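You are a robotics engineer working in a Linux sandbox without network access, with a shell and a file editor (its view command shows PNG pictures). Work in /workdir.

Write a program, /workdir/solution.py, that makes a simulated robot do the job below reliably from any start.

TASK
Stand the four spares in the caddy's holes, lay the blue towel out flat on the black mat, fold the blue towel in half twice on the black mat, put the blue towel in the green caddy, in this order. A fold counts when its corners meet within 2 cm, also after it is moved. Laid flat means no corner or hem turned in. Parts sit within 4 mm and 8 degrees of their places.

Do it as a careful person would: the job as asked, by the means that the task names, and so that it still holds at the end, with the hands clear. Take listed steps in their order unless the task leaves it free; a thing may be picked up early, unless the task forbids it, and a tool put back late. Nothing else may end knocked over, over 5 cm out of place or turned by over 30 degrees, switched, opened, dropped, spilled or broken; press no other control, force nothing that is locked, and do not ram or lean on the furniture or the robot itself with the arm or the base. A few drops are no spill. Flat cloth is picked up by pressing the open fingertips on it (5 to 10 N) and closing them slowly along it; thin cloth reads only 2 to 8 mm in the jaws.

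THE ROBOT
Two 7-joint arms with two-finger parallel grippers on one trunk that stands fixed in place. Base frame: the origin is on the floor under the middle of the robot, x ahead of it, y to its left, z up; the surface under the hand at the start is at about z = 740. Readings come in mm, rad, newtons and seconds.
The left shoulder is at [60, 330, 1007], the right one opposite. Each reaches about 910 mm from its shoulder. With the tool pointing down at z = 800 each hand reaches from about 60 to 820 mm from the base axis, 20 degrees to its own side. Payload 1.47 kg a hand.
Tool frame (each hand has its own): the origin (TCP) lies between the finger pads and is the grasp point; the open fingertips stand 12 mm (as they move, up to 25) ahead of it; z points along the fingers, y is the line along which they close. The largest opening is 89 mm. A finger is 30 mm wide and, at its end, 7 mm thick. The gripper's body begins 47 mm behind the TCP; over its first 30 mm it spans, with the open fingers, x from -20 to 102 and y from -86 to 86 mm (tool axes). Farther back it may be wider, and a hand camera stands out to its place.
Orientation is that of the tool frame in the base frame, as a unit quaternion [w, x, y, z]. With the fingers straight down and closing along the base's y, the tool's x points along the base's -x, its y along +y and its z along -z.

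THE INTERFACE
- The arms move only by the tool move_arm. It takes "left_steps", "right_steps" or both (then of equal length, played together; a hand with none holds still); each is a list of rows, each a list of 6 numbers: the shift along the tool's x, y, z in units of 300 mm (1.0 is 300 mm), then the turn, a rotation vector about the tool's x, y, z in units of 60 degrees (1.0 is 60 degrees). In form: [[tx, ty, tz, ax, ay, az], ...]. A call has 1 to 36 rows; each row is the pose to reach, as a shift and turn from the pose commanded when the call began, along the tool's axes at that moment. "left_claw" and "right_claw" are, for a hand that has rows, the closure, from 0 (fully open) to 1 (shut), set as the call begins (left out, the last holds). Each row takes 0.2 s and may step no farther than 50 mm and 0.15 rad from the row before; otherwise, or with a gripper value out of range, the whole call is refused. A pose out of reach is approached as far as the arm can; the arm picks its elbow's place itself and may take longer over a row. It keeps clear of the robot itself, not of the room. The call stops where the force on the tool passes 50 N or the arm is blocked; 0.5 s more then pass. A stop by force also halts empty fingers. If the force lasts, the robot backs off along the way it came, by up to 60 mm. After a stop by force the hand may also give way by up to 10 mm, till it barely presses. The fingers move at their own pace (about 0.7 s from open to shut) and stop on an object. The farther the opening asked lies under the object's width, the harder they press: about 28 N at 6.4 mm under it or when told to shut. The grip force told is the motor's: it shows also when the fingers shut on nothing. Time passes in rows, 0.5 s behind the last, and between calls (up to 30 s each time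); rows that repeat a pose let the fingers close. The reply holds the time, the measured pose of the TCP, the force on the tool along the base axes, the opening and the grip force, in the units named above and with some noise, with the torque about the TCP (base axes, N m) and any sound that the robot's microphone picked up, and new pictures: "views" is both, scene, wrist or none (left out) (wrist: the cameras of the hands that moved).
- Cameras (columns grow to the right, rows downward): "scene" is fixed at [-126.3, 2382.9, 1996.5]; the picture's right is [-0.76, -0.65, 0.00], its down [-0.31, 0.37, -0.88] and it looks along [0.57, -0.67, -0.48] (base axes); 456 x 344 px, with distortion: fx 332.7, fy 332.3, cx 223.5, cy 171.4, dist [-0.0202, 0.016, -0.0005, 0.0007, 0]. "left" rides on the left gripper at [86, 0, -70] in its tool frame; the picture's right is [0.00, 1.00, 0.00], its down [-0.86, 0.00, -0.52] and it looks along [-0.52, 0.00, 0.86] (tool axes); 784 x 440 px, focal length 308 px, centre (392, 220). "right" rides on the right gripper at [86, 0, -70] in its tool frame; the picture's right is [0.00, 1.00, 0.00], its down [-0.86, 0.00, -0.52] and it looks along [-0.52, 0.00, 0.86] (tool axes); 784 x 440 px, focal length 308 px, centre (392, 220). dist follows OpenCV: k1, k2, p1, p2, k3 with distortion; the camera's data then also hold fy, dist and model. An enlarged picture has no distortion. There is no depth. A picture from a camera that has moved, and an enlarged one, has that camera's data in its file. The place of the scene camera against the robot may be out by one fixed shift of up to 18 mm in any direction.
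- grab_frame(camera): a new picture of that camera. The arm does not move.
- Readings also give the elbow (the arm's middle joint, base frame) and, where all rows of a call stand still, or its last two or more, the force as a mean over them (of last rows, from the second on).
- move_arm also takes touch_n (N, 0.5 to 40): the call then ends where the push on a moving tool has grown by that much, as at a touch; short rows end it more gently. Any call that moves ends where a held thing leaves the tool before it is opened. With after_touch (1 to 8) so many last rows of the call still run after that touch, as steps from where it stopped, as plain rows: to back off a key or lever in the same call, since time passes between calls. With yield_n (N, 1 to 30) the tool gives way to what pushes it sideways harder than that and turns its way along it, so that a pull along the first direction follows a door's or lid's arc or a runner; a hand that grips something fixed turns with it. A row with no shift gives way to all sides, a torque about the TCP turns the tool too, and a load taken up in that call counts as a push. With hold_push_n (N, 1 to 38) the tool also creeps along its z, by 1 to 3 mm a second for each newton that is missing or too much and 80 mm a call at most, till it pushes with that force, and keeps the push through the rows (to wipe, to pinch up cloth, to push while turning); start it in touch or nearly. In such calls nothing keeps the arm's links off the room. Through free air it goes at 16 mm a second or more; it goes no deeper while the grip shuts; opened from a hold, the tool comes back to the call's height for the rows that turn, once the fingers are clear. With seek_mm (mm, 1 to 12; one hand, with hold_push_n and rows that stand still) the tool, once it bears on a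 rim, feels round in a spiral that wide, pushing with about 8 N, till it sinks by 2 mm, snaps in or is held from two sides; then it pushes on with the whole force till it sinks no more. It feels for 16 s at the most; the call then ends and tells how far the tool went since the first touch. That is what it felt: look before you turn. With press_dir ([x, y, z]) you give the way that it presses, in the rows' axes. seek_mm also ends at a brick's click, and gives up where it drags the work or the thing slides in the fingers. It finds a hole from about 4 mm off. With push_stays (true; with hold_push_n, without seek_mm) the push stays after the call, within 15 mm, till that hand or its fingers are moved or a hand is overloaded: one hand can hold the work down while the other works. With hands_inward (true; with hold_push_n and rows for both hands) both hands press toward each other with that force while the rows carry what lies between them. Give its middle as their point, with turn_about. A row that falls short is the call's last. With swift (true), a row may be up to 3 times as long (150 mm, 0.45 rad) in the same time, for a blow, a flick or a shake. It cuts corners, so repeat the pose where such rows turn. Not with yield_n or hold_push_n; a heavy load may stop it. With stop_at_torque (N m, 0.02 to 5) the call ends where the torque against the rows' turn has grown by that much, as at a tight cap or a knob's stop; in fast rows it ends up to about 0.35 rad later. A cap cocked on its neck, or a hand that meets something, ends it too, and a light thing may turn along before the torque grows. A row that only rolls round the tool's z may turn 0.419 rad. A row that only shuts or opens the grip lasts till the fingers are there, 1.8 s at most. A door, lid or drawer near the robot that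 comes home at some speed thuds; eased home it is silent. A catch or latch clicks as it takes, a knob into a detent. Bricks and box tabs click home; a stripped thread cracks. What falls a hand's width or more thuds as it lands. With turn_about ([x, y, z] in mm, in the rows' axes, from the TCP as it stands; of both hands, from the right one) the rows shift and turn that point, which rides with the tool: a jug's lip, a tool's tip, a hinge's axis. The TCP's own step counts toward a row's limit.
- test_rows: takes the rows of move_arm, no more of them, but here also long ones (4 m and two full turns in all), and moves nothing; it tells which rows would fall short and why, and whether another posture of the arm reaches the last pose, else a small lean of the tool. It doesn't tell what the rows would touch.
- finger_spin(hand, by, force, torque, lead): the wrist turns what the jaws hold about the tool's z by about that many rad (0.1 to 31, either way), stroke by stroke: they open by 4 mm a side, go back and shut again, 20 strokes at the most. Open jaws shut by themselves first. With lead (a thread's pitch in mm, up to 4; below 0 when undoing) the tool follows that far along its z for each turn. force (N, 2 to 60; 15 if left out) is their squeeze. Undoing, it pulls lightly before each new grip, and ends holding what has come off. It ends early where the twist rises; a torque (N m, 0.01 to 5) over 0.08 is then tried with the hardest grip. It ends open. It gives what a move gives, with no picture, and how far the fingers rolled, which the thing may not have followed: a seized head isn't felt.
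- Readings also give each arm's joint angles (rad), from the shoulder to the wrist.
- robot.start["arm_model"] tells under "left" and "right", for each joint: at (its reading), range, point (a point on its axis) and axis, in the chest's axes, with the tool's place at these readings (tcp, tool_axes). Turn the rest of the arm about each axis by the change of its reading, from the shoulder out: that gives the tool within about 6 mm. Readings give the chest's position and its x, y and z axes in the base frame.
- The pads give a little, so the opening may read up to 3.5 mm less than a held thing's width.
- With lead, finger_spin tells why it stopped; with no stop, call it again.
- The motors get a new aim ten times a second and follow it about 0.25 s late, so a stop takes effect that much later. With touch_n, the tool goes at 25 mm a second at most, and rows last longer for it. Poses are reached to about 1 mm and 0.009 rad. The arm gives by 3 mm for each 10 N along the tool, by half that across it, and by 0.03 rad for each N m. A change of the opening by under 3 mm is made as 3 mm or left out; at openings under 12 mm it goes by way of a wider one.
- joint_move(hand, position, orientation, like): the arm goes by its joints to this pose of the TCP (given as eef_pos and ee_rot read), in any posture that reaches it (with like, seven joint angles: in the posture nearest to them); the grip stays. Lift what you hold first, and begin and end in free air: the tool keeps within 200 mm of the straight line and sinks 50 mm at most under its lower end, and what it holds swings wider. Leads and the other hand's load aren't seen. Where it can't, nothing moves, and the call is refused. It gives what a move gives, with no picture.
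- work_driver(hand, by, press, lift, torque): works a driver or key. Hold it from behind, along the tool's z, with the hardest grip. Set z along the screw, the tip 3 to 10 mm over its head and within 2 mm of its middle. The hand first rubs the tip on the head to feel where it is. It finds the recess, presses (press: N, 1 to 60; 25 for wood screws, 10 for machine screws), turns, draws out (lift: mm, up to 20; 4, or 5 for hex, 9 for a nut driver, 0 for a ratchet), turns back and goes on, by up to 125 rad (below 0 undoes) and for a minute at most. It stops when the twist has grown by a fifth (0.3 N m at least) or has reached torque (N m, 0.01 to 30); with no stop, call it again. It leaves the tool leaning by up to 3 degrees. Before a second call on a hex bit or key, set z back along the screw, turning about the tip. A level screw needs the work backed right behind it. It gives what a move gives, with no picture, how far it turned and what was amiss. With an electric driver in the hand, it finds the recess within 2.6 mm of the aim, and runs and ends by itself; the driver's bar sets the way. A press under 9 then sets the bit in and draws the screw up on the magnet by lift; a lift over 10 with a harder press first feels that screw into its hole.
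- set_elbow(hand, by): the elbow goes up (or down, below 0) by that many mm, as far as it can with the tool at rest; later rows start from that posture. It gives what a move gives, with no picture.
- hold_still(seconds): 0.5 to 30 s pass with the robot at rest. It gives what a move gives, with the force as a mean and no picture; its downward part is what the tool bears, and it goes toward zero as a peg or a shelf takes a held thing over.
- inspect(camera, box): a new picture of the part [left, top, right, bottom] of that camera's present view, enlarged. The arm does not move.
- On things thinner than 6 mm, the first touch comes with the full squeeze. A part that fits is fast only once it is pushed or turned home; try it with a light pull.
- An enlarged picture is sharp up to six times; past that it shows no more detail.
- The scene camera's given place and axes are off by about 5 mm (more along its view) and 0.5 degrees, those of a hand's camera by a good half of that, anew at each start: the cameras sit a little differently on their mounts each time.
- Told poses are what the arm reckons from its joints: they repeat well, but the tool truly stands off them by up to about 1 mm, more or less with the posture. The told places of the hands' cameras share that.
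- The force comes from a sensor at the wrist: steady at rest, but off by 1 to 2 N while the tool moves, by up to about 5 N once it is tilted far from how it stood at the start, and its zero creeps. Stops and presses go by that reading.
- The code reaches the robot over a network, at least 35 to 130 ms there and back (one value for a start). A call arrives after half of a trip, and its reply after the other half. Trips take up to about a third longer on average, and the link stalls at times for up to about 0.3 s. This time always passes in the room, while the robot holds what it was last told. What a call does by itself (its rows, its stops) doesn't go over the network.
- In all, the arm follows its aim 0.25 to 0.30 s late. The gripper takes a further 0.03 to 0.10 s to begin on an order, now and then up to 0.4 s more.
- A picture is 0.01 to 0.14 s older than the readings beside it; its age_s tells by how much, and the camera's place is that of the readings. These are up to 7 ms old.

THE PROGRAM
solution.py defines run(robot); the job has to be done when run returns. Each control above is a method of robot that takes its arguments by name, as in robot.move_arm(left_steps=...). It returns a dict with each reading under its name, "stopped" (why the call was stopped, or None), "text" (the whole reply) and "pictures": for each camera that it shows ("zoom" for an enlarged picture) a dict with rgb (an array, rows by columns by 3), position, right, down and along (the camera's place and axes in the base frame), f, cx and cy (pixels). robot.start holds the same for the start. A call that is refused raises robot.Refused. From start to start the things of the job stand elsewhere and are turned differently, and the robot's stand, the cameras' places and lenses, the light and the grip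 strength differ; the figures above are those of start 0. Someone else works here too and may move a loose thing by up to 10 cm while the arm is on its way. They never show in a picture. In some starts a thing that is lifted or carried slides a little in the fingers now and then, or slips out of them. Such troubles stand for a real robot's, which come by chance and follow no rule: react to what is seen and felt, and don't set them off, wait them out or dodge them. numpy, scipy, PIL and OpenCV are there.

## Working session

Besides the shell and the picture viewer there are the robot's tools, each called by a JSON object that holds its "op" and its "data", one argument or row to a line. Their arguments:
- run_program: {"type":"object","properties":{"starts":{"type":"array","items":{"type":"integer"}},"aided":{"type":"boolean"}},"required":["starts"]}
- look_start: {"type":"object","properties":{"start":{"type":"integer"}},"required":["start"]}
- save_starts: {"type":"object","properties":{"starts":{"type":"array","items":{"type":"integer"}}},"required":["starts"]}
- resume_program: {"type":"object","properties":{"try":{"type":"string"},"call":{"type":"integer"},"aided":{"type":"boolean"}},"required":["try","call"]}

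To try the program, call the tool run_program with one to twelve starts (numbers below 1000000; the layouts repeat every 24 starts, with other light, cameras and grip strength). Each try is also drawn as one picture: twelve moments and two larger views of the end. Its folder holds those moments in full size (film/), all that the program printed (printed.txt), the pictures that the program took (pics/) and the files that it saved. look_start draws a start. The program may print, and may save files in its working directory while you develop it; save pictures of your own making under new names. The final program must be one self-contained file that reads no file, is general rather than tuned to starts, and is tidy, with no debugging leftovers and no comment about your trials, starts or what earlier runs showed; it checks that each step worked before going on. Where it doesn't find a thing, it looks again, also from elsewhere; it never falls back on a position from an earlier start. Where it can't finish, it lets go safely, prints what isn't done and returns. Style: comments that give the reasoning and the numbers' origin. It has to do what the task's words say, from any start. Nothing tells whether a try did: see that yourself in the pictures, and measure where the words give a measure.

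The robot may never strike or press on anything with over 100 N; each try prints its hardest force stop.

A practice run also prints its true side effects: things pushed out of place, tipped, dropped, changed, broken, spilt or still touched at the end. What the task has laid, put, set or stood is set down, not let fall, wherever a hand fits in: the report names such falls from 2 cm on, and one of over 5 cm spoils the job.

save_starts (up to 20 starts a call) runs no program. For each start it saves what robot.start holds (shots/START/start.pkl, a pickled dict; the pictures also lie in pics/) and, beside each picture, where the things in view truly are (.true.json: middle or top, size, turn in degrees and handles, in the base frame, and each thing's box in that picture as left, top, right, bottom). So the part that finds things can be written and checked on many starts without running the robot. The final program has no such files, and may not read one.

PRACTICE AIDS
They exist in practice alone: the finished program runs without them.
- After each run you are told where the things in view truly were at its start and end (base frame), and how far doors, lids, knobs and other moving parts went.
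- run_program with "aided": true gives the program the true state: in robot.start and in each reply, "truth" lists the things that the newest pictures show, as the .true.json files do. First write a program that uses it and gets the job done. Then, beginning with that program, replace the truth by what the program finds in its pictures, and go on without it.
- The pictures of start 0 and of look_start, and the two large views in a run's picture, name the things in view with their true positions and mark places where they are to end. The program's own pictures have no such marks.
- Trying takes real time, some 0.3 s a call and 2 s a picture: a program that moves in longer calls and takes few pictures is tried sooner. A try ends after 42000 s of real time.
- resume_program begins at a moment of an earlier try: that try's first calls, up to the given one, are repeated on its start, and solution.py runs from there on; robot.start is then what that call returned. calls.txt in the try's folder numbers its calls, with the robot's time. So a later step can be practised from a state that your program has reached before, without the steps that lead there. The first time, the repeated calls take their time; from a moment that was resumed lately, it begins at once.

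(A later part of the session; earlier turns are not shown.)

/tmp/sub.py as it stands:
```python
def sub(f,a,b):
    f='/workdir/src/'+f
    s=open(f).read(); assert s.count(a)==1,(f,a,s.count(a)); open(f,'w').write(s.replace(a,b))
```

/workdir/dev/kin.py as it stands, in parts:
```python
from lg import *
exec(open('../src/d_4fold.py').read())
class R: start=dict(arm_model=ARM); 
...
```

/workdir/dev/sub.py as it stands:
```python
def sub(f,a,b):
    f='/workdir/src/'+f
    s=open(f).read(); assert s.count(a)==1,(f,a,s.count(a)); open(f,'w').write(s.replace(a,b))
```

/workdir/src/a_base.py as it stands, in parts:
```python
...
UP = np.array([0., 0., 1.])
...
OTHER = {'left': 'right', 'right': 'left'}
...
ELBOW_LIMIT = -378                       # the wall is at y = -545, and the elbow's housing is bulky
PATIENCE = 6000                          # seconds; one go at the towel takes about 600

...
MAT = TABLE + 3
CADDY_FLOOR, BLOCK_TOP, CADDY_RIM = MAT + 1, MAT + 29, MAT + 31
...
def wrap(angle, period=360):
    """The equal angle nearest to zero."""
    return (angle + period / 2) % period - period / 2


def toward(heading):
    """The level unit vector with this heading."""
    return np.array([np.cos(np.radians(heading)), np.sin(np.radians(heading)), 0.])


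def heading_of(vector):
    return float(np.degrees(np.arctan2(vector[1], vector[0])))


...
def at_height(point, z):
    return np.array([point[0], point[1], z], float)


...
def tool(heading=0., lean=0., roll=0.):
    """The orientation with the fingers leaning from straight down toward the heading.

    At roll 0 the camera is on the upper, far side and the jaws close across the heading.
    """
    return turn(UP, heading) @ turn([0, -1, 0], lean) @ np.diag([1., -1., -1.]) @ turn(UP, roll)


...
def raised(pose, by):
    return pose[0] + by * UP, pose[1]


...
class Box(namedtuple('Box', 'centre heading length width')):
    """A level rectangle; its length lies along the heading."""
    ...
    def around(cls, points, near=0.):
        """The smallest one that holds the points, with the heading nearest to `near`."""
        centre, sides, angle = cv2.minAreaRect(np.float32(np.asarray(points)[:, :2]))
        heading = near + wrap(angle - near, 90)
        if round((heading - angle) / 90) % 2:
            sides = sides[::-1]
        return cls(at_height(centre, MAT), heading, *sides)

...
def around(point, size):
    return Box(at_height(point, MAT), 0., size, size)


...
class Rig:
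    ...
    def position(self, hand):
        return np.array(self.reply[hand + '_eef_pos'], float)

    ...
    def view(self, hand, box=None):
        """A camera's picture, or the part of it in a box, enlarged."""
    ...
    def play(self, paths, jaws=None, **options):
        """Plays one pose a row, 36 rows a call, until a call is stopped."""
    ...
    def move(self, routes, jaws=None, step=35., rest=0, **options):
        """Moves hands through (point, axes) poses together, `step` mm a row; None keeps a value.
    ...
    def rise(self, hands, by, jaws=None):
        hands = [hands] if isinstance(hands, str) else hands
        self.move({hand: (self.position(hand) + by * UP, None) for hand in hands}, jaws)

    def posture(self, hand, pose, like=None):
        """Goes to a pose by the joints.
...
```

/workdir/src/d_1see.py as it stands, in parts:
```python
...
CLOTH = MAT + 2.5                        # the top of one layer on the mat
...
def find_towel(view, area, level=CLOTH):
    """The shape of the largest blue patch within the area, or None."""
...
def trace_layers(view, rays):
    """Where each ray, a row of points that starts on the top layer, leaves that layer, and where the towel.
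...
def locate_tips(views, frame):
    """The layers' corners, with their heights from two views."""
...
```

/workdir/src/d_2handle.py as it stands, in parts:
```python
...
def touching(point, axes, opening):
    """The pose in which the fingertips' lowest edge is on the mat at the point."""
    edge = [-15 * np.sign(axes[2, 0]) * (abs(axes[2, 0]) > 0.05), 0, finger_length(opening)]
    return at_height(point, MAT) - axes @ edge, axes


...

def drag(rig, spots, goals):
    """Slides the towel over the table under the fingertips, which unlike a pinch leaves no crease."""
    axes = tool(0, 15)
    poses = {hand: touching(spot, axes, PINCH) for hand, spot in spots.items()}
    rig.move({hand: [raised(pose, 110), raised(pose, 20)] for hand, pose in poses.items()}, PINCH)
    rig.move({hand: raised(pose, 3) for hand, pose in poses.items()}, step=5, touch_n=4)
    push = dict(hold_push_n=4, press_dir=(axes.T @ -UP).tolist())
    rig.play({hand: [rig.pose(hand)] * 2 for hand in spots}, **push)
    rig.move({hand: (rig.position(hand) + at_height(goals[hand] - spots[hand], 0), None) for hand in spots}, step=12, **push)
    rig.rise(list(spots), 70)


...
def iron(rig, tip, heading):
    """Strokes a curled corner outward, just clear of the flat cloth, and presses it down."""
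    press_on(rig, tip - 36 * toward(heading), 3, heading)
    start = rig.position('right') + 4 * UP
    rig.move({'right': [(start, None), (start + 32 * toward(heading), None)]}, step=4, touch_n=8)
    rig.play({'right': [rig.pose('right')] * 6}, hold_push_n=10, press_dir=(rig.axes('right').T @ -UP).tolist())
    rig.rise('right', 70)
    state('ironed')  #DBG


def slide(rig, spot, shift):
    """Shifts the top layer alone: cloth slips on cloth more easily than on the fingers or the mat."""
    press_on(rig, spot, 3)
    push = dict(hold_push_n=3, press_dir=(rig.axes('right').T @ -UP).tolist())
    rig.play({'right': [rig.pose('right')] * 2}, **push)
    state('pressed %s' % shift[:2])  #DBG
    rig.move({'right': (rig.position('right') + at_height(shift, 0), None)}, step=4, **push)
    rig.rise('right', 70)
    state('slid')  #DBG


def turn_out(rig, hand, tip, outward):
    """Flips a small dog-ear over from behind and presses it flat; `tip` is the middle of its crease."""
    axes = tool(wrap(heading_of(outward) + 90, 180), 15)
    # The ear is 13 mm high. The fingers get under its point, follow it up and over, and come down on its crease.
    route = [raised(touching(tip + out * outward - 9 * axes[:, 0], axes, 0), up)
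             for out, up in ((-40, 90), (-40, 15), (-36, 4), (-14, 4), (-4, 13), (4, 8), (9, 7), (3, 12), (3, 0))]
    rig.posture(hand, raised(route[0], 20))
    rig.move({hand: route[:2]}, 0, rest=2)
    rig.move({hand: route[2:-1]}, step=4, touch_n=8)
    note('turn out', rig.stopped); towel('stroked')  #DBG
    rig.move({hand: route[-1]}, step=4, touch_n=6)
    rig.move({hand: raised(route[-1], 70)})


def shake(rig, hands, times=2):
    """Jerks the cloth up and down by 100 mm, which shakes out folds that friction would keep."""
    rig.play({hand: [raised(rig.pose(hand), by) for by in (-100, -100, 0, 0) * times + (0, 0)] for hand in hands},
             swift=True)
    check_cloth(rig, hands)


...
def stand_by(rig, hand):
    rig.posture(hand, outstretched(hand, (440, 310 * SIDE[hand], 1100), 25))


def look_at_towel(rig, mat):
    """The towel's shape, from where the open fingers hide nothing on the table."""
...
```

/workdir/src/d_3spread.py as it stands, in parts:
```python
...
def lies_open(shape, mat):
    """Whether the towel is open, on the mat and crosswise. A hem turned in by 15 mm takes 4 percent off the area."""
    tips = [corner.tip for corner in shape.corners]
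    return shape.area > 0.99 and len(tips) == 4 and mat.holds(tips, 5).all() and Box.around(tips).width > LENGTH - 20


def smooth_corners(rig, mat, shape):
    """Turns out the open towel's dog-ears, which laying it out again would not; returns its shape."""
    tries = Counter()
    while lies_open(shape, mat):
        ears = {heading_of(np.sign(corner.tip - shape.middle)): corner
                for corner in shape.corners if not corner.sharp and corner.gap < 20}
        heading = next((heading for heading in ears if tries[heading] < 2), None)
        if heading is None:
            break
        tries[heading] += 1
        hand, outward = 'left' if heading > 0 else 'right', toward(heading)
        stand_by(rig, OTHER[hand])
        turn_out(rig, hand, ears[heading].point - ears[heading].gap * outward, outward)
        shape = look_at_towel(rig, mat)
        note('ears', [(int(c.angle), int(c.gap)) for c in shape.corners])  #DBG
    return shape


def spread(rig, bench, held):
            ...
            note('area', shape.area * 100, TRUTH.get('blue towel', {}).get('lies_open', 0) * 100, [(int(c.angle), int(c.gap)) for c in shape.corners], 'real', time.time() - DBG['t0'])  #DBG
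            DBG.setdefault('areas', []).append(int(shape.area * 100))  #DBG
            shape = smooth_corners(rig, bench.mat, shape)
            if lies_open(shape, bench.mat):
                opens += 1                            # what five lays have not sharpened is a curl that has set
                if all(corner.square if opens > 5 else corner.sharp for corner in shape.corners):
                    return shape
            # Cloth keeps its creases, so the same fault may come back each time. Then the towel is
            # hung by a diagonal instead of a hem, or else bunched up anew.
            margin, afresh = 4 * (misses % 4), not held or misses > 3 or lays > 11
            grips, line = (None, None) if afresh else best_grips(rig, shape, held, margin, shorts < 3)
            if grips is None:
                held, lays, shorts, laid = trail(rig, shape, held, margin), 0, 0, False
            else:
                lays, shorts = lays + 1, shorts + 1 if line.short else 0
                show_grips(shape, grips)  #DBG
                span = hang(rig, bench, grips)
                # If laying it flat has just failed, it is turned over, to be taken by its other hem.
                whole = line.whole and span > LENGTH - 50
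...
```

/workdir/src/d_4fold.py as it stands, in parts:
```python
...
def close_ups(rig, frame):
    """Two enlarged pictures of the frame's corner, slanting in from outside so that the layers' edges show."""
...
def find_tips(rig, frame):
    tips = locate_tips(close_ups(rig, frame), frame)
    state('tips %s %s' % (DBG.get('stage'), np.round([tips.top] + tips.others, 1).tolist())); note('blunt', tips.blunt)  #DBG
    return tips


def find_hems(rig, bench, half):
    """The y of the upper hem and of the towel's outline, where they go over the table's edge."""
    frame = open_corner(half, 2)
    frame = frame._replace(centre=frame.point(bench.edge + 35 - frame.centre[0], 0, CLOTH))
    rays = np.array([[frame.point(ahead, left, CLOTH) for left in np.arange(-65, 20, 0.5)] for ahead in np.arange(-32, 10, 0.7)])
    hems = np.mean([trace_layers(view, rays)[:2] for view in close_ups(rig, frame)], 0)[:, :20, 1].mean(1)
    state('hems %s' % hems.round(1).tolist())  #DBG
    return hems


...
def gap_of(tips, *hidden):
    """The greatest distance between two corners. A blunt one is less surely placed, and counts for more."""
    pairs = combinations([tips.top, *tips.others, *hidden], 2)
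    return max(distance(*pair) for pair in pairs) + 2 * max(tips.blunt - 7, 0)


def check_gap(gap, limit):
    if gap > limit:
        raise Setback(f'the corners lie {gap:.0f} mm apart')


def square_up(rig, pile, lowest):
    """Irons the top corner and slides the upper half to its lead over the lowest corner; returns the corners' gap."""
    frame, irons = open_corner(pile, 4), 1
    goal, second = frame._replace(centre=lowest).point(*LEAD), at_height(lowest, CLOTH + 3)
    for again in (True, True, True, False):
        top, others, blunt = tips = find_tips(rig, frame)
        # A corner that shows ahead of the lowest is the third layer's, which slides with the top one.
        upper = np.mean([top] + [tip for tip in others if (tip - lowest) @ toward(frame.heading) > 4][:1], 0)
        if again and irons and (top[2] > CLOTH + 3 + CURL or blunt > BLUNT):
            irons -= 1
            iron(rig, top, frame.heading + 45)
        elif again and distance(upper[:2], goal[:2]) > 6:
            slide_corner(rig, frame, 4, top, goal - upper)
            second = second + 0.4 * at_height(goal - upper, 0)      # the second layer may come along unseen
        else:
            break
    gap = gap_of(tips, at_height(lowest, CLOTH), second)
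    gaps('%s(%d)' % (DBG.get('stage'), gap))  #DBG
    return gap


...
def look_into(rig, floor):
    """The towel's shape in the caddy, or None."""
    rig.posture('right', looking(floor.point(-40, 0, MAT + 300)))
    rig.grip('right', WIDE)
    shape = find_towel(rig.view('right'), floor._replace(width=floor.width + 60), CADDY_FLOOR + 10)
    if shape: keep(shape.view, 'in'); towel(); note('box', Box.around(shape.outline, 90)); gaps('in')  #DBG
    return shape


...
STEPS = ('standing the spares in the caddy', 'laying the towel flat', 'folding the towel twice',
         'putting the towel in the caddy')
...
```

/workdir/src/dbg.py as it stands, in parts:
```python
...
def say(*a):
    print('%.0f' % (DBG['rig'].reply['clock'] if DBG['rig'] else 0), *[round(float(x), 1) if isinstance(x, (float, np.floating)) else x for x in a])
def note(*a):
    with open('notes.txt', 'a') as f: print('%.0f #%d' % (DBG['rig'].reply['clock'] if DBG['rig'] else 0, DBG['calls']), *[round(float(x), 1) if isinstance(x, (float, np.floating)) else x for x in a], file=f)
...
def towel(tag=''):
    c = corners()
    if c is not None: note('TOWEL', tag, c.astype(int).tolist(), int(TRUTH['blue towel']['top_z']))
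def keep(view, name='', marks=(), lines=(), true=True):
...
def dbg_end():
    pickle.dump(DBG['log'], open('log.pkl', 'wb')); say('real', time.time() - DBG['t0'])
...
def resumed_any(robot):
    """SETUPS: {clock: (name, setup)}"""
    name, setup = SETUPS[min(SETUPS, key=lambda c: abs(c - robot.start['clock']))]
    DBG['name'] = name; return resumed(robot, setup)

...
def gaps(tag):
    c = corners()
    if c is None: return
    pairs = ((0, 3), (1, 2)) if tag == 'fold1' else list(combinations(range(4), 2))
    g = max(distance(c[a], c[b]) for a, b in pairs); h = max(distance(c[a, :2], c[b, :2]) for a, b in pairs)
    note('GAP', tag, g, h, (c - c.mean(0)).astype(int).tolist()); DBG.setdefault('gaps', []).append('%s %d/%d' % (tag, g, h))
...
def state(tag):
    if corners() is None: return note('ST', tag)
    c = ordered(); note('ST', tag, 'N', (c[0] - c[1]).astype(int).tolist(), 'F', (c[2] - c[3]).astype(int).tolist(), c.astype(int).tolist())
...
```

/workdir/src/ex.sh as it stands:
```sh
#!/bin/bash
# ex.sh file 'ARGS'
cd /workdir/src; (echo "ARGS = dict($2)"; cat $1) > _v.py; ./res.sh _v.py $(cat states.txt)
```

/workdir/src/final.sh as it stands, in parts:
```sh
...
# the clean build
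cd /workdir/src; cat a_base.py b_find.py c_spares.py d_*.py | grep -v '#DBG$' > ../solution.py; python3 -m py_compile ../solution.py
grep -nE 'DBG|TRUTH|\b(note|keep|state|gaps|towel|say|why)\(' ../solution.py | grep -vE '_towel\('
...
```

```bash
cd /workdir/src && cat > /tmp/e.py <<'E'
exec(open('/workdir/dev/sub.py').read())
s=open('d_2handle.py').read()
a=s.index('def turn_out'); b=s.index('def shake')
s=s[:a]+'''def turn_out(rig, hand, tip, outward, lift):
    """Flips a small dog-ear over from behind and presses it flat; `tip` is the middle of its crease.

    The fingers feel for the cloth, get under the ear's point just clear of it, and follow it up by `lift`.
    """
    axes = tool(wrap(heading_of(outward) + 90, 180), 15)
    pose = touching(tip - 38 * outward - 7 * axes[:, 0], axes, 0)
    rig.posture(hand, raised(pose, 110))
    rig.move({hand: raised(pose, 15)}, 0, rest=2)
    rig.move({hand: raised(pose, -1)}, step=3, touch_n=2)
    start = rig.position(hand) + 1.5 * UP
    rig.move({hand: [(start + out * outward + up * UP, None) for out, up in ((0, 0), (24, 0), (34, lift), (43, 0))]},
             step=4, touch_n=8)
    note('turn out', start[2] - MAT, rig.stopped); towel('stroked')  #DBG
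    rig.play({hand: [rig.pose(hand)] * 4}, **pushing_down(rig, hand, 8))
    rig.rise(hand, 70)


'''+s[b:]
open('d_2handle.py','w').write(s)
sub('d_2handle.py','''def drag(rig, spots, goals):''','''def pushing_down(rig, hand, force):
    """The options for a move that keeps up a push straight down."""
    return dict(hold_push_n=force, press_dir=(rig.axes(hand).T @ -UP).tolist())


def drag(rig, spots, goals):''')
sub('d_2handle.py','''push = dict(hold_push_n=4, press_dir=(axes.T @ -UP).tolist())''','''push = pushing_down(rig, 'right', 4)''')
sub('d_2handle.py','''* 6}, hold_push_n=10, press_dir=(rig.axes('right').T @ -UP).tolist())''','''* 6}, **pushing_down(rig, 'right', 10))''')
sub('d_2handle.py','''push = dict(hold_push_n=3, press_dir=(rig.axes('right').T @ -UP).tolist())''','''push = pushing_down(rig, 'right', 3)''')
sub('d_3spread.py','''        tries[heading] += 1
        hand, outward = 'left' if heading > 0 else 'right', toward(heading)
        stand_by(rig, OTHER[hand])
        turn_out(rig, hand, ears[heading].point - ears[heading].gap * outward, outward)
''','''        hand, outward = 'left' if heading > 0 else 'right', toward(heading)
        stand_by(rig, OTHER[hand])
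        # A tight ear is 7 mm high and a loose one 13: the second stroke is for that.
        turn_out(rig, hand, ears[heading].point - ears[heading].gap * outward, outward, 8 * tries[heading])
        tries[heading] += 1
''')
sub('d_3spread.py','''            margin, afresh = 4 * (misses % 4), not held or misses > 3 or lays > 11
''','''            margin, afresh = 4 * (misses % 4), not held or misses > 3 or lays > (16 if shape.area > 0.8 else 11)
''')
sub('d_3spread.py','''hung by a diagonal instead of a hem, or else bunched up anew.''','''hung by a diagonal instead of a hem, or else bunched up anew; less readily if it is nearly open.''')
E
python3 /tmp/e.py; cat > x14.py <<'E'
def run(robot):
    rig, bench = resumed_any(robot)
    try:
        shape = smooth_corners(rig, bench.mat, find_towel(rig.view('right'), around((645, -80), 520)))
        for c in shape.corners:
            h = heading_of(np.sign(c.tip - shape.middle))
            if h == -135: continue
            hand = 'left' if h > 0 else 'right'; stand_by(rig, OTHER[hand]); turn_out(rig, hand, c.point - 10 * toward(h), toward(h), 0)
        look_at_towel(rig, bench.mat)
    except Setback as e: say('SETBACK', e)
    finally: dbg_end()
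E
./ex.sh x14.py ""
```

```text
(no output)
```

{"op": "resume_program", "data": {
  "try": "132_start98",
  "call": 369,
  "aided": true
}}

```text
start 98: the program ran to its end; ended at 738 s after 37 calls; force stops 0; side effects: none; picture: runs/140_start98/film.png
truly, at the start (base frame, mm): grease pot middle [667.0, 8.0, 770.0], turned -114.0 degrees; oil phial middle [695.0, -90.0, 785.0], turned -99.0 degrees; plug carton middle [683.0, -198.0, 780.0], turned -113.0 degrees; tube spanner middle [627.0, -121.0, 778.0], turned -95.0 degrees; blue towel middle [727.0, 218.0, 759.0], its own corners [[699.0, 221.0, 741.0], [672.0, 152.0, 765.0], [665.0, 182.0, 772.0], [830.0, 277.0, 741.0]], 23% lying open; black mat top [690.0, -85.0, 743.0], turned -90.0 degrees; green caddy top [648.0, -405.0, 744.0], turned -90.0 degrees; green caddy middle [675.0, -405.0, 757.0], turned -90.0 degrees
truly, at the end (base frame, mm): grease pot middle [796.0, -341.0, 771.0], turned -123.0 degrees; oil phial middle [795.0, -390.0, 786.0], turned -22.0 degrees; plug carton middle [795.0, -435.0, 781.0], turned -90.0 degrees; tube spanner middle [796.0, -474.0, 779.0], turned -56.0 degrees; blue towel middle [644.0, -82.0, 744.0], its own corners [[523.0, 94.0, 749.0], [775.0, 92.0, 749.0], [773.0, -259.0, 747.0], [521.0, -256.0, 756.0]], 99% lying open; black mat top [690.0, -85.0, 743.0], turned -90.0 degrees; green caddy top [648.0, -405.0, 744.0], turned -90.0 degrees
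738 real 120.0
```

```bash
cd /workdir/runs; cut -c1-200 140_*/notes.txt
```

```text
672 #0 SETUP {'mat': [[689.0, -89.0, 743.0], 0.0, 366.0, 386.0], 'shift': {'left': [3.99, 3.37, -4.4], 'right': [-2.42, -1.51, -5.2]}, 'gains': {'left': [0.9940000176429749, 1.0119999647140503, 0.9940
682 #6 turn out 29.4 None
682 #6 TOWEL stroked [[520, 92, 749], [772, 90, 748], [773, -259, 747], [515, -260, 744]] 753
690 #12 TOWEL  [[520, 92, 749], [772, 90, 748], [773, -259, 747], [521, -256, 756]] 756
690 #12 ears [(93, 1), (83, 5), (88, 5), (90, 1)]
702 #17 turn out 32.0 None
702 #17 TOWEL stroked [[522, 94, 749], [777, 92, 744], [773, -259, 747], [521, -256, 756]] 756
715 #24 turn out 31.5 None
715 #24 TOWEL stroked [[522, 94, 747], [775, 92, 749], [773, -259, 747], [521, -256, 756]] 756
730 #31 turn out 29.4 None
730 #31 TOWEL stroked [[523, 94, 749], [775, 92, 749], [774, -258, 745], [521, -256, 756]] 756
738 #37 TOWEL  [[523, 94, 749], [775, 92, 749], [773, -259, 747], [521, -256, 756]] 756
```

```bash
cd /workdir/runs; grep -h " level " 132_start98/notes.txt | tail -8; grep -h " level " 132_start106/notes.txt | sed -n '10,13p'; grep -h " level " 132_start100/notes.txt | sed -n '5,9p'
```

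```text
530 #302 level 42 l-0.4 r0.4 0.6 -0.2 [654.6  38.4 770.5] [ 709.2 -185.6  767.7]
575 #324 level 42 l0.4 r0.8 l0.4 r-0.2 -0.4 -1.9 [561.   94.6 770.1] [ 517.8 -184.8  766.5]
620 #345 level 42 l-0.1 r-0.3 -0.2 -0.1 [558.4 117.4 769.2] [ 541.7 -197.7  767.9]
719 #397 level 42 l-0.2 r-0.7 l-1.0 r0.5 l0.2 r0.4 1.8 1.0 [542.8  73.1 769. ] [ 550.5 -238.2  767.6]
763 #418 level 42 l0.6 r-0.1 0.2 0.3 [568.6  57.7 769.7] [ 585.9 -259.3  767.7]
862 #470 level 42 l0.7 r-1.0 l-0.7 r0.2 l0.2 r0.3 -0.2 0.8 [552.4  67.9 769.3] [ 557.7 -254.6  767.4]
911 #494 level 42 l-0.6 r-1.0 l0.8 r0.6 l0.7 r0.4 l-0.3 r0.3 0.2 1.0 [569.9  70.1 770.1] [ 590.9 -247.7  767.8]
1006 #544 level 42 l0.5 r0.0 0.2 0.2 [544.7  73.3 769.6] [ 542.4 -246.4  767.6]
578 #304 level 42 l0.1 r-0.5 -0.1 0.1 [556.1  41.3 768.4] [ 579.5 -169.7  768. ]
625 #325 level 42 l0.3 r-0.6 -0.2 0.1 [549.5  82.8 768.3] [ 557.7 -132.2  768.3]
676 #348 level 42 l0.5 r-0.8 l0.6 r0.8 l0.5 r-0.0 -0.1 0.6 [546.1  62.7 768.6] [ 544.6 -134.7  767.9]
721 #371 level 42 l0.7 r-0.3 l0.8 r-0.4 l-0.4 r-0.4 -2.9 -0.1 [538.6 128.8 767. ] [ 723.1 -170.9  768.1]
340 #198 level 42 l0.8 r0.2 l-0.5 r0.1 -1.0 -0.2 [532.7  80.3 768.1] [ 525.6 -126.5  767.8]
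387 #221 level 42 l1.2 r-0.9 l-0.6 r0.5 l0.1 r0.6 -0.6 0.8 [532.6  82.3 768.1] [ 533.3 -129.8  768.4]
434 #244 level 42 l0.8 r-0.7 l0.9 r1.1 l0.4 r-0.1 -3.0 0.5 [522.  118.8 766.8] [ 739.3 -172.7  768.7]
479 #266 level 42 l-1.7 r0.3 l0.1 r0.2 1.6 0.3 [727.4 153.5 765. ] [574.6 -87.5 768.4]
524 #288 level 42 l0.7 r-0.4 l-0.6 r-0.0 -0.7 0.0 [552.1  88.9 768.2] [ 532.9 -230.1  768.4]
```

```bash
cd /workdir/src && cat > /tmp/e.py <<'E'
exec(open('/workdir/dev/sub.py').read())
sub('a_base.py','PATIENCE = 6000 ','PATIENCE = 7200 ')
sub('d_3spread.py','shape.area > 0.99 and','shape.area > 1 and')
sub('d_3spread.py','''    """Whether the towel is open, on the mat and crosswise. A hem turned in by 15 mm takes 4 percent off the area."""''',
'''    """Whether the towel is open, on the mat and crosswise.

    Flat, its outline holds 1.05 times its nominal area; a hem turned in by 15 mm takes 0.05 off that.
    """''')
sub('d_4fold.py','''    tips = locate_tips(close_ups(rig, frame), frame)
    state('tips %s %s' % (DBG.get('stage'), np.round([tips.top] + tips.others, 1).tolist())); note('blunt', tips.blunt)  #DBG
    return tips
''','''    tips = locate_tips(close_ups(rig, frame), frame); state('tips %s %s' % (DBG.get('stage'), np.round([tips.top] + tips.others, 1).tolist())); note('blunt', tips.blunt); return tips  #DBG
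    return locate_tips(close_ups(rig, frame), frame)
''')
sub('d_4fold.py','''    hems = np.mean([trace_layers(view, rays)[:2] for view in close_ups(rig, frame)], 0)[:, :20, 1].mean(1)
    state('hems %s' % hems.round(1).tolist())  #DBG
    return hems
''','''    state('hems')  #DBG
    return np.mean([trace_layers(view, rays)[:2] for view in close_ups(rig, frame)], 0)[:, :20, 1].mean(1)
''')
sub('d_4fold.py','''    gap = gap_of(tips, at_height(lowest, CLOTH), second)
    gaps('%s(%d)' % (DBG.get('stage'), gap))  #DBG
    return gap
''','''    gaps('%s(%d)' % (DBG.get('stage'), gap_of(tips, at_height(lowest, CLOTH), second)))  #DBG
    return gap_of(tips, at_height(lowest, CLOTH), second)
''')
sub('d_4fold.py','''    shape = find_towel(rig.view('right'), floor._replace(width=floor.width + 60), CADDY_FLOOR + 10)
    if shape: keep(shape.view, 'in'); towel(); note('box', Box.around(shape.outline, 90)); gaps('in')  #DBG
    return shape
''','''    keep(rig.view('right'), 'in'); towel(); gaps('in')  #DBG
    return find_towel(rig.view('right'), floor._replace(width=floor.width + 60), CADDY_FLOOR + 10)
''')
sub('d_4fold.py','''            check_gap(gap, limit)
            done.append(STEPS[3])
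''','''            check_gap(gap, limit)
            done.append(STEPS[3])
            print(f'The towel lies in the caddy with its corners within {gap:.0f} mm.')
''')
E
python3 /tmp/e.py; ./final.sh; grep -v '#DBG$' b_find.py c_spares.py -h
```

```text
unused [] ['__init__', '__init__', '__init__', '__init__']
2096 lines; long: [(600, 133), (1107, 133), (1249, 131), (1911, 133), (1920, 133)]


# ---------------------------------------------------------------------------------- finding things

# rings: (radius, height) of the coloured part of the body. plain: from where to where it is white or steel.
# hole: its width in the caddy's block. grip: how far above its foot a spare is taken, near its top so
# that the fingers clear the block.
Spare = namedtuple('Spare', 'name colour width height rings plain hole grip')
TUBE = Spare('tube spanner', None, 22, 70, ((11, 0), (11, 70)), (0, 70), 23.3, 60)
POT = Spare('grease pot', 'blue', 41, 54, ((20, 14), (21.5, 54)), (0, 14), 41.3, 48)
CARTON = Spare('plug carton', 'yellow', 24, 75, ((17, 0), (17, 75)), (0, 0), 25.5, 63)
PHIAL = Spare('oil phial', 'orange', 32, 84, ((16, 0), (16, 61), (11, 67)), (30, 57), 33.4, 59)
# The narrow gaps between the holes suit this order best.
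SPARES = (TUBE, POT, CARTON, PHIAL)

# foot: the middle of the bottom face. heading: of a side if it stands, of its top if it lies.
# misfit: how far (mm) the outline seen is from the one expected.
Place = namedtuple('Place', 'foot heading lying misfit')
Caddy = namedtuple('Caddy', 'box block holes')   # the box heads toward the block's end
Bench = namedtuple('Bench', 'mat edge')          # edge: the x of the table's near edge


def find_mat(view):
    """The mat is the large patch darker than the table (0.6 times as bright) and without colour."""
    grid = np.stack(np.meshgrid(np.arange(400., 1000, 2), np.arange(-500., 400, 2), [MAT]), -1)[:, :, 0]
    pixels = view.pixels(grid)
    grey, saturation = sample(view.grey, pixels), sample(view.saturation, pixels)
    plain = view.inside(pixels) & (saturation < 0.2)
    ahead = plain & (pixels[..., 1] < 250)         # the fingers begin below this row
    limit = cv2.threshold(grey[ahead].clip(0, 255).astype(np.uint8), 0, 255, cv2.THRESH_OTSU)[0]
    level = np.median(grey[ahead & (grey < limit)])
    found = patches(opened(plain & (grey < 1.28 * level) & (grey > 0.72 * level), 15), 150 ** 2)
    if found:
        mat = Box.around((found[0] - .5) * 2 + grid[0, 0, :2])
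        if area_of(found[0]) * 4 > 0.7 * mat.length * mat.width:
            return mat


def find_edge(view, mat):
    """The table's near edge is the change of colour before the mat that runs along the mat's whole width."""
    points = np.array([[mat.point(-mat.length / 2 - before, left, TABLE) for left in np.arange(-0.5, 0.5, 0.01) * mat.width]
                       for before in range(10, 80)])
    colours = np.array([sample(np.log(view.rgb[..., channel] + 10), view.pixels(points)) for channel in range(3)])
    change = np.median(gaussian_filter1d(colours, 1.5, axis=1, order=1), 2)
    return points[np.linalg.norm(change, axis=0).argmax(), :, 0].mean()


def white_balance(view, area):
    """The gains that make an area grey on the whole."""
    grid = [area.point(ahead * area.length, left * area.width)
            for ahead in np.linspace(-0.2, 0.4, 20) for left in np.linspace(-0.4, 0.4, 30)]
    pixels = view.pixels(grid)
    columns, rows = pixels[view.inside(pixels)].astype(int).T
    colour = np.median(view.rgb[rows, columns], 0)
    return colour.mean() / colour


def find_caddy(view):
    """The green tray, and the wooden block across one end of it."""
    green = opened(view.mask('green'), 2)
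    found = patches(cv2.dilate(green, np.ones((3, 3))), 2000)
    if not found or not view.inside(found[0]).all():
        return None
    box = Box.around(view.on_level(found[0], CADDY_RIM))
    if box.width > box.length:
        box = Box.around(view.on_level(found[0], CADDY_RIM), box.heading + 90)
    rows, columns = np.nonzero(opened(view.mask('wood') & (view.saturation < COLOURS['orange'][2])))
    wood = view.on_level(np.c_[columns, rows] + .5, BLOCK_TOP)
    wood = wood[box.holds(wood)]
    if len(wood) < 200:
        return None
    if np.median(box.local(wood)[:, 0]) < 0:
        box = box._replace(heading=wrap(box.heading + 180))
    # The block takes up the last 60 mm of the tray.
    return Caddy(box, Box(box.point(box.length / 2 - 32), box.heading, 60, box.width), {})


def compartment_of(caddy):
    """The caddy's floor, from its near wall to its block."""
    return Box(caddy.box.point(-27), caddy.box.heading, caddy.box.length - 64, caddy.box.width - 8)


def outline_of(spare, width, heading, count=32):
    """Points along the outline of a spare's cross-section, or of its hole."""
    ring = circle(width / 2, count)
    if spare is CARTON:
        ring = (ring * (width / 2) / np.abs(ring).max(1, keepdims=True)) @ turn(UP, -heading)[:2, :2]
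    return np.c_[ring, np.zeros(count)]


def contrast(view, image, centres, outer, inner):
    """How much higher the image is on the outer outline than on the inner, all the way round.

    It is the mean of the two weakest of eight sectors, so a mere arc of an edge does not count.
    """
    step = sample(image, view.pixels(centres[:, None] + outer)) - sample(image, view.pixels(centres[:, None] + inner))
    return np.sort(step.reshape(len(centres), 8, -1).mean(2), 1)[:, :2].mean(1)


def best_spot(score, box, z, step=1.5):
    """Where in the box the score is highest: first on a grid, then to a fifth of a millimetre."""
    def grid(reach_ahead, reach_left, step):
        ahead, left = np.meshgrid(np.arange(-reach_ahead, reach_ahead, step), np.arange(-reach_left, reach_left, step))
        return np.c_[ahead.ravel(), left.ravel(), 0 * left.ravel()] @ turn(UP, -box.heading)

    spots = box.point(z=z) + grid(box.length / 2, box.width / 2, step)
    spots = spots[score(spots).argmax()] + grid(3, 3, 0.2)
    scores = score(spots)
    return spots[scores >= scores.max() - 0.1 * abs(scores.max())].mean(0), scores.max()


def find_hole(view, caddy, spare):
    """The middle of the spare's hole: the spot with wood all round an outline of its size."""
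    wood = np.log(view.rgb[..., 0] + 10)          # the block's top is redder and lighter than any hole
    outer, inner = (outline_of(spare, spare.hole + more, caddy.box.heading) for more in (3, -3))
    hole, score = best_spot(lambda spots: contrast(view, wood, spots, outer, inner), caddy.block, BLOCK_TOP)
    return hole if score > 0.25 else None


def middle_of(spare, place):
    return place.foot + spare.height / 2 * (toward(place.heading) if place.lying else UP)


def fit_standing(view, spare, pixels):
    """The place where the standing spare's outline matches that of these pixels best.

    Convex outlines are compared by how far they reach in each of 24 directions.
    """
    ways = circle(1, 24)
    section = circle(1, 4, 45) if spare is CARTON else circle(1, 24)
    body = np.vstack([np.c_[radius * section, np.full(len(section), z)] for radius, z in spare.rings])
    reach = (pixels @ ways.T).max(0) + 0.5
    rough = view.on_level((pixels.min(0) + pixels.max(0)) / 2, MAT + 25)
    scale = (view.eye[2] - MAT - 25) / view.focal

    def misfit(values):
        return scale * ((view.pixels(at_height(values, MAT) + body @ turn(UP, -values[2])) @ ways.T).max(0) - reach)

    fit = min((least_squares(misfit, [*rough[:2], heading], loss='soft_l1', max_nfev=25) for heading in (0, 45)),
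              key=lambda fit: fit.cost)
    return Place(at_height(fit.x, MAT), fit.x[2], False, float(np.sqrt(np.mean(fit.fun ** 2))))


def find_lying(view, spare, area):
    """A lying spare is a bar lighter than what is round it, with its colour and its plain part in their order."""
    reach = np.arange(-50, 51, 2.)
    grid = np.array([[area.point(ahead, left, MAT + spare.width / 2) for left in np.arange(-50, area.width + 51, 2) - area.width / 2]
                     for ahead in np.arange(-50, area.length + 51, 2) - area.length / 2])
    pixels = view.pixels(grid)
    light = sample(np.log(view.value + 10) - 2.5 * view.saturation.clip(0, 0.3) * (spare is TUBE), pixels)
    if spare is TUBE:                                 # no colour but the caddy's may be near, as the carton can glare white
        colour = np.float32(opened((view.saturation > 0.35) & ~view.mask('green'), 2))
        colour = cv2.dilate(sample(colour, pixels), np.ones((7, 7)))
    else:
        colour = sample(np.float32(view.mask(spare.colour)), pixels)
    length, best = spare.rings[-1][1], (-np.inf,)
    for heading in range(0, 180 if spare in (TUBE, CARTON) else 360, 4):
        along, across = (np.stack(np.meshgrid(reach, reach, indexing='ij'), -1) @ turn(UP, heading)[:2, :2]).transpose(2, 0, 1)
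        outside = np.maximum(np.abs(along) - length / 2, np.abs(across) - spare.width / 2)
        bar, rim = outside < 0, np.abs(outside - 3) < 3
        order = np.where((spare.plain[0] < along + length / 2) & (along + length / 2 < spare.plain[1]), -1, 1)
        score = (cv2.filter2D(light, -1, bar / bar.sum() - rim / rim.sum())
                 + cv2.filter2D(colour, -1, order * bar / bar.sum()))
        if spare is TUBE:                             # it has two ends, unlike a strip of table beside the mat
            for way in (1, -1):
                beyond = rim & (np.abs(across) < spare.width / 2) & (way * along > 0)
                score = np.minimum(score, 2 * cv2.filter2D(light, -1, bar / bar.sum() - beyond / beyond.sum()))
        score = score[25:-25, 25:-25]
        spot = np.unravel_index(score.argmax(), score.shape)
        best = max(best, (score[spot], heading + area.heading, spot))
    score, heading, spot = best
    if score > (0.33 if spare is TUBE else 0.6):      # the bare bench scores up to 0.27; a colour adds up to 1
        return Place(grid[25:, 25:][spot] - length / 2 * toward(heading), heading, True, 0.)


def find_tube(view, area):
    """A standing tube shows as a bright ring round a dark bore."""
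    light = np.log(view.grey + 10)
    ring, bore, beside = (outline_of(TUBE, width, 0, 16) for width in (20, 13, 27))

    def score(spots):
        return np.minimum(contrast(view, light, spots, ring, bore), contrast(view, light, spots, ring, beside) + 0.3)

    top, strength = best_spot(score, area, MAT + TUBE.height, 2)
    return Place(at_height(top, MAT), 0., False, 0.) if strength > 0.35 else None


def best_patch(view, spare, area, mask):
    """The place within the area where a patch of the mask looks most like the spare standing, or None."""
    # Glare bleaches parts of a top, and the label parts the phial's colour in two; both lie within 18 mm of colour.
    mask, scale = opened(mask, 2), (view.eye[2] - MAT - 30) / view.focal
    near = cv2.dilate(mask, cv2.getStructuringElement(cv2.MORPH_ELLIPSE, (int(36 / scale) | 1,) * 2))
    if spare is not PHIAL:
        mask |= opened(near & (view.value > GLARE) & (view.saturation < 0.45), 5)
    count, labels = cv2.connectedComponents(near if spare is PHIAL else cv2.dilate(mask, np.ones((5, 5))))
    places = []
    for label in range(1, count):
        rows, columns = np.nonzero(mask & (labels == label))
        pixels = np.c_[columns, rows] + .5
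        if 150 < len(pixels) * scale ** 2 < 9000 and area.holds(view.on_level(pixels.mean(0), MAT + 30)):
            places.append(fit_standing(view, spare, pixels))
    return min(places, key=lambda place: place.misfit, default=None)


def find_standing(view, spare, area):
    """Where a spare stands within the area, or None."""
    if spare is TUBE:
        return find_tube(view, area)
    place = best_patch(view, spare, area, view.mask(spare.colour))
    if spare is PHIAL:
        # The carton can look amber too, so where there is orange, only the amber next to it counts.
        fuller = best_patch(view, spare, around(place.foot, 60) if place else area,
                            view.mask('orange') | view.mask('amber') & (view.value > GLARE))
        if fuller and (place is None or fuller.misfit < place.misfit):
            return fuller
    return place


def find_below(view, spare, area):
    """A spare's place from straight above, where only a standing one fits its outline to within 2 mm."""
    place = find_standing(view, spare, area)
    lies = place.misfit > 2 if place else spare is TUBE
    return find_lying(view, spare, area) if lies else place


# ---------------------------------------------------------------------------------- the bench

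# From 430 mm up a camera takes in 600 by 1100 mm; its fingers hide only what is nearer than x = 540.
LOOKOUT = {hand: np.array([600., 200. * SIDE[hand], MAT + 430]) for hand in HANDS}
# Other viewpoints, as offsets from the first.
ELSEWHERE = np.array([[0, 0, 0], [70, 0, -40], [-40, 90, -20], [50, 170, -50], [40, -110, -30]], float)


def park(rig, hand):
    """Draws a hand back toward its shoulder, out of the other's way."""
    rig.move({hand: (np.array([450., 330. * SIDE[hand] - 60 * (hand == 'right') * SIDE[hand], 1120.]), tool(0, LOOK_DOWN))})


def look_from(rig, hand, eye, axes=tool(0, LOOK_DOWN), jaws=None):
    rig.move({hand: looking(eye, axes)}, jaws, rest=1)
    return rig.view(hand)


def search(rig, finder, what):
    """Applies a finder to the right camera's view of the bench, from one place after another."""
    for offset in ELSEWHERE:
        found = finder(look_from(rig, 'right', LOOKOUT['right'] + offset, jaws=WIDE))
        if found is not None:
            return found
    raise Setback(f'{what} is not to be seen')


def set_up(rig):
    """Brings both cameras over the bench, calibrates them and returns the bench."""
    for hand in HANDS:
        rig.posture(hand, looking(LOOKOUT[hand]))
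    views = {hand: rig.view(hand) for hand in HANDS}
    for hand in HANDS:
        rig.calibrate(hand, [View(rig.robot.start['pictures'][hand]), views[hand]])
    park(rig, 'left')
    # The bench as a whole is grey enough to find the mat by; the mat then gives the exact balance.
    rig.gains['right'] = white_balance(views['right'], around(LOOKOUT['right'] + [90, 150, 0], 400))
    mat = search(rig, find_mat, 'the mat')
    rig.gains = {hand: white_balance(views[hand], mat) for hand in HANDS}
    return Bench(mat, find_edge(rig.view('right'), mat))


# ---------------------------------------------------------------------------------- the spares

LEAN = 25                     # with this lean the arm reaches the block, and the camera sees the hole
CLEAR = MAT + 135             # at this height of the TCP the fingers pass over every standing spare
ROOM = 14                     # the jaws open this much wider than a spare to go down round it
# Where a hole is felt for, from where it was seen. The steps are a little under the 1.4 mm of play in it.
PROBES = ((0, 0), (-1.2, 0.5), (1.2, 0.5), (0, 1.2), (-1.2, -0.7), (1.2, -0.7), (-2.4, 0), (2.4, 0), (0, -1.2), (0, 0))


def clearance(point, axes, opening, others):
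    """The least gap between the gripper and other spares, given as {spare: place}."""
    # A finger is 8 mm thick at its tip and its links stand out more and more toward the body.
    shell = [(x, side * (opening / 2 + out), z) for side in (1, -1) for x in (-15, 0, 15)
             for z, out in ((20, 0), (20, 8), (0, 9), (-12, 14), (-25, 24), (-40, 40))]
    shell += [(x, y, z) for x in (-20, 20, 60, 102) for y in range(-60, 61, 30) for z in (-47, -77)]
    shell = point + np.array(shell) @ axes.T
    gap = 50.
    for spare, place in others.items():
        way = toward(place.heading) if place.lying else UP
        along = (shell - place.foot) @ way
        beside = np.linalg.norm(shell - place.foot - along[:, None] * way, axis=1) - spare.rings[-1][0] - 3 * (spare is PHIAL)
        gap = min(gap, np.maximum(beside, np.maximum(along - spare.height, -along)).min())
    return gap


def grasp_of(spare, place, heading):
    """The spare is held by the ends of the pads, 14 mm ahead of the TCP."""
    axes = tool(heading, LEAN)
    return place.foot + spare.grip * UP - 14 * axes[:, 2], axes


def best_heading(rig, spare, place, others):
    """The heading that leaves the fingers most room, else the easiest, and that room."""
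    easy = bearing('right', place.foot) / 2
    if spare is CARTON:
        headings = [wrap(place.heading, 90) + quarter for quarter in (-90, 0, 90)]
    else:
        headings = range(-40, 81, 10)
    rooms = {heading: clearance(*grasp_of(spare, place, heading), spare.width + ROOM, others)
             for heading in headings
             if -50 <= heading <= 85 and rig.reaches('right', grasp_of(spare, place, heading))}
    if not rooms:
        return easy, -50.
    heading = max(rooms, key=lambda heading: min(rooms[heading], 12) - 0.05 * abs(heading - easy))
    return heading, rooms[heading]


def look_down_on(rig, spare, place, others):
    """A spare's place from close above it; it may have been moved or have fallen over."""
    for _ in range(3):
        middle = at_height(middle_of(spare, place), CLEAR + 100)
        axes, area = tool(best_heading(rig, spare, place, others)[0], LEAN), around(middle, 110)
        place = find_below(look_from(rig, 'right', middle, axes, spare.width + ROOM), spare, area)
        if place is None or place.lying:              # glare is worst from straight above
            aslant = find_standing(look_from(rig, 'right', middle - [50, 0, 0], axes), spare, area)
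            place = aslant if aslant and aslant.misfit < 1.2 else place
        if place is None:
            raise Setback(f'the {spare.name} is no longer where it was')
        if distance(middle_of(spare, place)[:2], middle[:2]) < 8:
            break
    return place


def holds(rig, spare):
    return -1.8 < rig.opening('right') - spare.width < 3


def check_held(rig, spare):
    if not holds(rig, spare):
        raise Setback(f'the {spare.name} is not in the jaws')


def go_round(rig, spare, pose):
    """Lowers the open fingers on either side of a spare, gently, in case it has been moved."""
    rig.move({'right': pose}, step=5, touch_n=4)
    if rig.stopped:
        raise Setback(f'a finger met something beside the {spare.name}')


def close_on(rig, spare, point):
    """Closes the jaws; returns where the given point of the spare then is in the tool's frame."""
    # 3 mm under the width holds firmly and spares the carton.
    rig.grip('right', spare.width - 3)
    check_held(rig, spare)
    held = rig.axes('right').T @ (point - rig.position('right'))
    return held * [1, 0, 1]                        # the jaws have centred it


def pick(rig, spare, place, others):
    """Grips a standing spare; returns where its foot is in the tool's frame."""
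    point, axes = grasp_of(spare, place, best_heading(rig, spare, place, others)[0])
    rig.move({'right': (at_height(point, CLEAR), axes)})
    go_round(rig, spare, (point, axes))
    view = rig.view('right')
    seen = find_standing(view, spare, around(place.foot, 30))
    if seen is None or distance(seen.foot, place.foot) > 6:
        raise Setback(f'the {spare.name} is not between the fingers')
    return close_on(rig, spare, place.foot)


def lower_to_touch(rig, depth, step=4):
    rig.move({'right': (rig.position('right') - depth * UP, None)}, step=step, touch_n=3)


def insert(rig, spare, held, caddy):
    """Carries the held spare to its hole and lets it down to the caddy's floor; returns the hole."""
    # The carton has to be square to its hole. The tube's is next to the wall, which the wrist
    # keeps off by leaning toward it.
    axes = tool(caddy.box.heading - 20 * (spare is TUBE), LEAN)

    def over(point, z):
        return at_height(point, z) - axes @ held, axes

    def foot():
        return rig.position('right') + rig.axes('right') @ held

    high = MAT + PHIAL.height + 10
    front = -55 * toward(caddy.box.heading)
    hole = caddy.holes[spare]
    rig.rise('right', high - foot()[2])
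    rig.move({'right': [over(hole + front, high), over(hole + front, BLOCK_TOP + 25)]}, rest=2)
    check_held(rig, spare)
    hole = find_hole(rig.view('right'), Caddy(caddy.box, around(hole, 24), None), spare)
    if hole is None:
        raise Setback(f'the hole for the {spare.name} is no longer where it was')
    rig.move({'right': [over(hole, BLOCK_TOP + 25), over(hole, BLOCK_TOP + 12)]}, rest=1)
    # The arm misses a pose by up to 1 mm and half a degree, and the hole is only 0.7 mm wider a side.
    # Rubbed round on the rim, a tall spare tilts in the jaws; so it is lifted between probes.
    for offset in PROBES:
        rig.move({'right': [(rig.position('right') + at_height(point, BLOCK_TOP + 3) - foot(), None)
                            for point in (foot(), hole[:2] + offset)]}, rest=1)
        lower_to_touch(rig, 10, 1.5)
        check_held(rig, spare)
        if not rig.stopped:
            lower_to_touch(rig, foot()[2] - CADDY_FLOOR + 1.5)
            break
    if rig.stopped and foot()[2] > CADDY_FLOOR + 6:
        check_held(rig, spare)
        rig.play({'right': [rig.pose('right')] * 4}, hold_push_n=6, seek_mm=4,
                 press_dir=(rig.axes('right').T @ -UP).tolist())
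    check_held(rig, spare)
    # It may have slid in the jaws, so half of the hole's depth is taken as being in.
    if foot()[2] > BLOCK_TOP - 14:
        raise Setback(f'the {spare.name} did not go into its hole')
    return hole


def let_go(rig, spare, room=5):
    """Opens just enough to be free, as the gaps beside a seated spare are 14 mm, and draws off."""
    rig.grip('right', spare.width + room)
    rig.move({'right': (at_height(rig.position('right'), CLEAR + 5), None)}, step=25)


def put_back(rig, spare, pose):
    """Stands the held spare where it was taken from, so that it can be gripped afresh."""
    high = pose[0][2] + PHIAL.height + 10
    rig.move({'right': [(at_height(rig.position('right'), high), None), (at_height(pose[0], high), pose[1]),
                        raised(pose, 20)]})
    lower_to_touch(rig, 30)
    let_go(rig, spare, ROOM)


def seat(rig, spare, place, others, caddy):
    held = pick(rig, spare, place, others)
    taken = rig.pose('right')
    try:
        hole = insert(rig, spare, held, caddy)
    except Setback:
        if holds(rig, spare):
            put_back(rig, spare, taken)
        raise
    let_go(rig, spare)
    # From straight above only its top shows, and that has to lie over the hole.
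    view = look_from(rig, 'right', at_height(hole, CLEAR + 108), tool(caddy.box.heading - 20 * (spare is TUBE), LEAN))
    seen = find_standing(view, spare, around(hole, 36))
    if seen is None or distance(seen.foot[:2], hole[:2]) > 7 + seen.misfit:       # glare on the block blurs its outline
        raise Setback(f'the {spare.name} does not stand in its hole')


WAIST = 35                    # this far from its foot, any of the spares is near its balance


def grip_lying(rig, spare, waist, axes, opening):
    """Grips a lying spare with the fingertips 3 mm over the mat; returns the pose."""
    pose = at_height(waist, MAT + 3 + 15 * abs(axes[2, 0])) - finger_length(spare.width) * axes[:, 2], axes
    rig.move({'right': [raised(pose, 110), raised(pose, 45)]}, opening)
    go_round(rig, spare, pose)
    close_on(rig, spare, waist)
    return pose


def line_up(rig, spare, place, spot):
    """Lays a fallen spare on the spot, along the arm's bearing; returns its new place."""
    waist = place.foot + WAIST * toward(place.heading)
    easy = bearing('right', waist)
    axes = reach_down(rig, 'right', waist, easy + wrap(place.heading - easy, 180))
    if axes is None:
        raise Setback(f'the {spare.name} lies out of reach')
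    # Where the reach keeps the jaws askew to it, they open wider and turn it as they close.
    askew = wrap(place.heading - heading_of(axes[:, 0]))
    slant = np.radians(min(abs(wrap(askew, 180)), 50))
    point = grip_lying(rig, spare, waist, axes, spare.width / np.cos(slant) + 30 * np.tan(slant) + ROOM)[0]
    swing = turn(UP, bearing('right', spot) - heading_of(axes[:, 0]))
    goal = at_height(spot, waist[2]) + swing @ (point - waist), swing @ axes
    rig.move({'right': [raised((point, axes), 50), raised(goal, 50), raised(goal, 8)]})
    lower_to_touch(rig, 9)
    check_held(rig, spare)
    let_go(rig, spare, ROOM)
    heading = bearing('right', spot) + 180 * (abs(askew) > 90)
    return Place(at_height(spot, waist[2]) - WAIST * toward(heading), heading, True, 0.)


def stand_up(rig, spare, place):
    """Stands up a spare that lies along the arm's bearing, by a quarter turn of the wrist."""
    waist = place.foot + WAIST * toward(place.heading)
    easy = bearing('right', waist)
    # Leaning back by more than this, the camera would come too near the mat.
    first, last = (-20, 70) if abs(wrap(place.heading - easy)) < 90 else (60, -30)
    rest = outstretched('right', at_height(waist, CLEAR + 20), 10)
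    rig.posture('right', rest)
    point, axes = grip_lying(rig, spare, waist, tool(easy, first), spare.width + ROOM)
    upright = tool(easy, last)
    goal = at_height(waist, MAT) - upright @ axes.T @ (place.foot - point), upright
    rig.move({'right': [raised((point, axes), 45), raised(goal, 35), raised(goal, 12)]})
    lower_to_touch(rig, 25)
    check_held(rig, spare)
    let_go(rig, spare, ROOM)
    rig.move({'right': rest})


def raise_fallen(rig, spare, place, others, mat, feet):
    """Stands a fallen spare up on the near part of the mat, where the hand can lean both ways."""
    # The ends of the tube and the carton look alike, but the foot stays near to where it was.
    middle = middle_of(spare, place)
    if spare in (TUBE, CARTON) and (middle - feet.get(spare, place.foot)) @ toward(place.heading) < 0:
        place = place._replace(foot=2 * middle - place.foot, heading=place.heading + 180)
    spot = max((mat.point(-120, left) for left in (-70, -115, -25)),
               key=lambda spot: min([150] + [distance(spot, middle_of(*other)) for other in others.items()]))
    place = line_up(rig, spare, place, spot)
    feet[spare] = place.foot
    stand_up(rig, spare, place)


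def survey_holes(rig):
    """Finds the caddy with the holes that are empty, and the spares that seem to stand in its block."""
    caddy = search(rig, find_caddy, 'the caddy')
    view = look_from(rig, 'right', caddy.block.point(-40, 10, CLEAR + 125))
    holes = {spare: find_hole(view, caddy, spare) for spare in SPARES}
    seated = [spare for spare in SPARES if find_standing(view, spare, caddy.block)]
    return caddy._replace(holes={spare: hole for spare, hole in holes.items() if hole is not None}), seated


def survey_spares(rig, mat, caddy, wanted):
    """Roughly where the wanted spares are. They may have been moved 100 mm, or have fallen on the way."""
    floor = compartment_of(caddy)
    areas = (Box(mat.point(20), mat.heading, mat.length + 20, mat.width + 160),
             floor._replace(centre=floor.point(-8), length=floor.length - 36))
    places = {}

    def finder(view):
        for area, spare in product(areas, wanted):
            place = places.get(spare) or find_standing(view, spare, area) or spare is TUBE and find_lying(view, spare, area)
            if place:
                places[spare] = place
        return places if len(places) == len(wanted) else None

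    try:
        return search(rig, finder, 'a spare')
    except Setback:
        return places


def free_right_hand(rig):
    """Sets down what the right hand holds and rises clear of the spares."""
    if rig.reply['right_grip_force'] > 5 and rig.opening('right') > TUBE.width - 2:
        lower_to_touch(rig, max(rig.position('right')[2] - MAT - 25, 1))
    rig.grip('right', min(rig.opening('right') + 8, WIDE))
    rig.move({'right': (at_height(rig.position('right'), max(CLEAR + 40, rig.position('right')[2])), None)})


def stand_spares(rig, mat):
    """Seats one spare after another; returns the names of those that it could not."""
    wanted, caddy = list(SPARES), None
    feet, fallen, setbacks = {}, set(), Counter()
    for _ in range(6 * len(SPARES)):
        spare = None
        try:
            if caddy is None:
                caddy, seated = survey_holes(rig)
            places = survey_spares(rig, mat, caddy, wanted)
            # One that has slipped from the jaws may have dropped into its hole.
            wanted = [spare for spare in wanted if spare not in seated or spare in places and spare in caddy.holes]
            if not wanted:
                break
            others = {spare: {s: p for s, p in places.items() if s is not spare} for spare in places}
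            ready = [spare for spare in wanted if spare in places and spare in caddy.holes]
            if not ready:
                raise Setback('no spare with an empty hole is to be seen')
            # Take the first in order round which the fingers have 4 mm, else the one with most room.
            # The fallen need much room and so come last; one that keeps failing gives way to the others.
            spare = max(ready, key=lambda s: min(best_heading(rig, s, places[s], others[s])[1], 4)
                        - 100 * (s in fallen) - 20 * (setbacks[s] // 2))
            place = look_down_on(rig, spare, places[spare], others[spare])
            if not place.lying:
                feet[spare] = place.foot
                seat(rig, spare, place, others[spare], caddy)
                wanted.remove(spare)
            elif fallen | {spare} >= set(ready) or spare in fallen:
                raise_fallen(rig, spare, place, others[spare], mat, feet)
                fallen.discard(spare)
            else:
                fallen.add(spare)
        except Setback as setback:
            print(f'Trying again: {setback}.')
            caddy = None
            setbacks[spare] += 1
            free_right_hand(rig)
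        if not wanted:
            break
    return [spare.name for spare in wanted]
```

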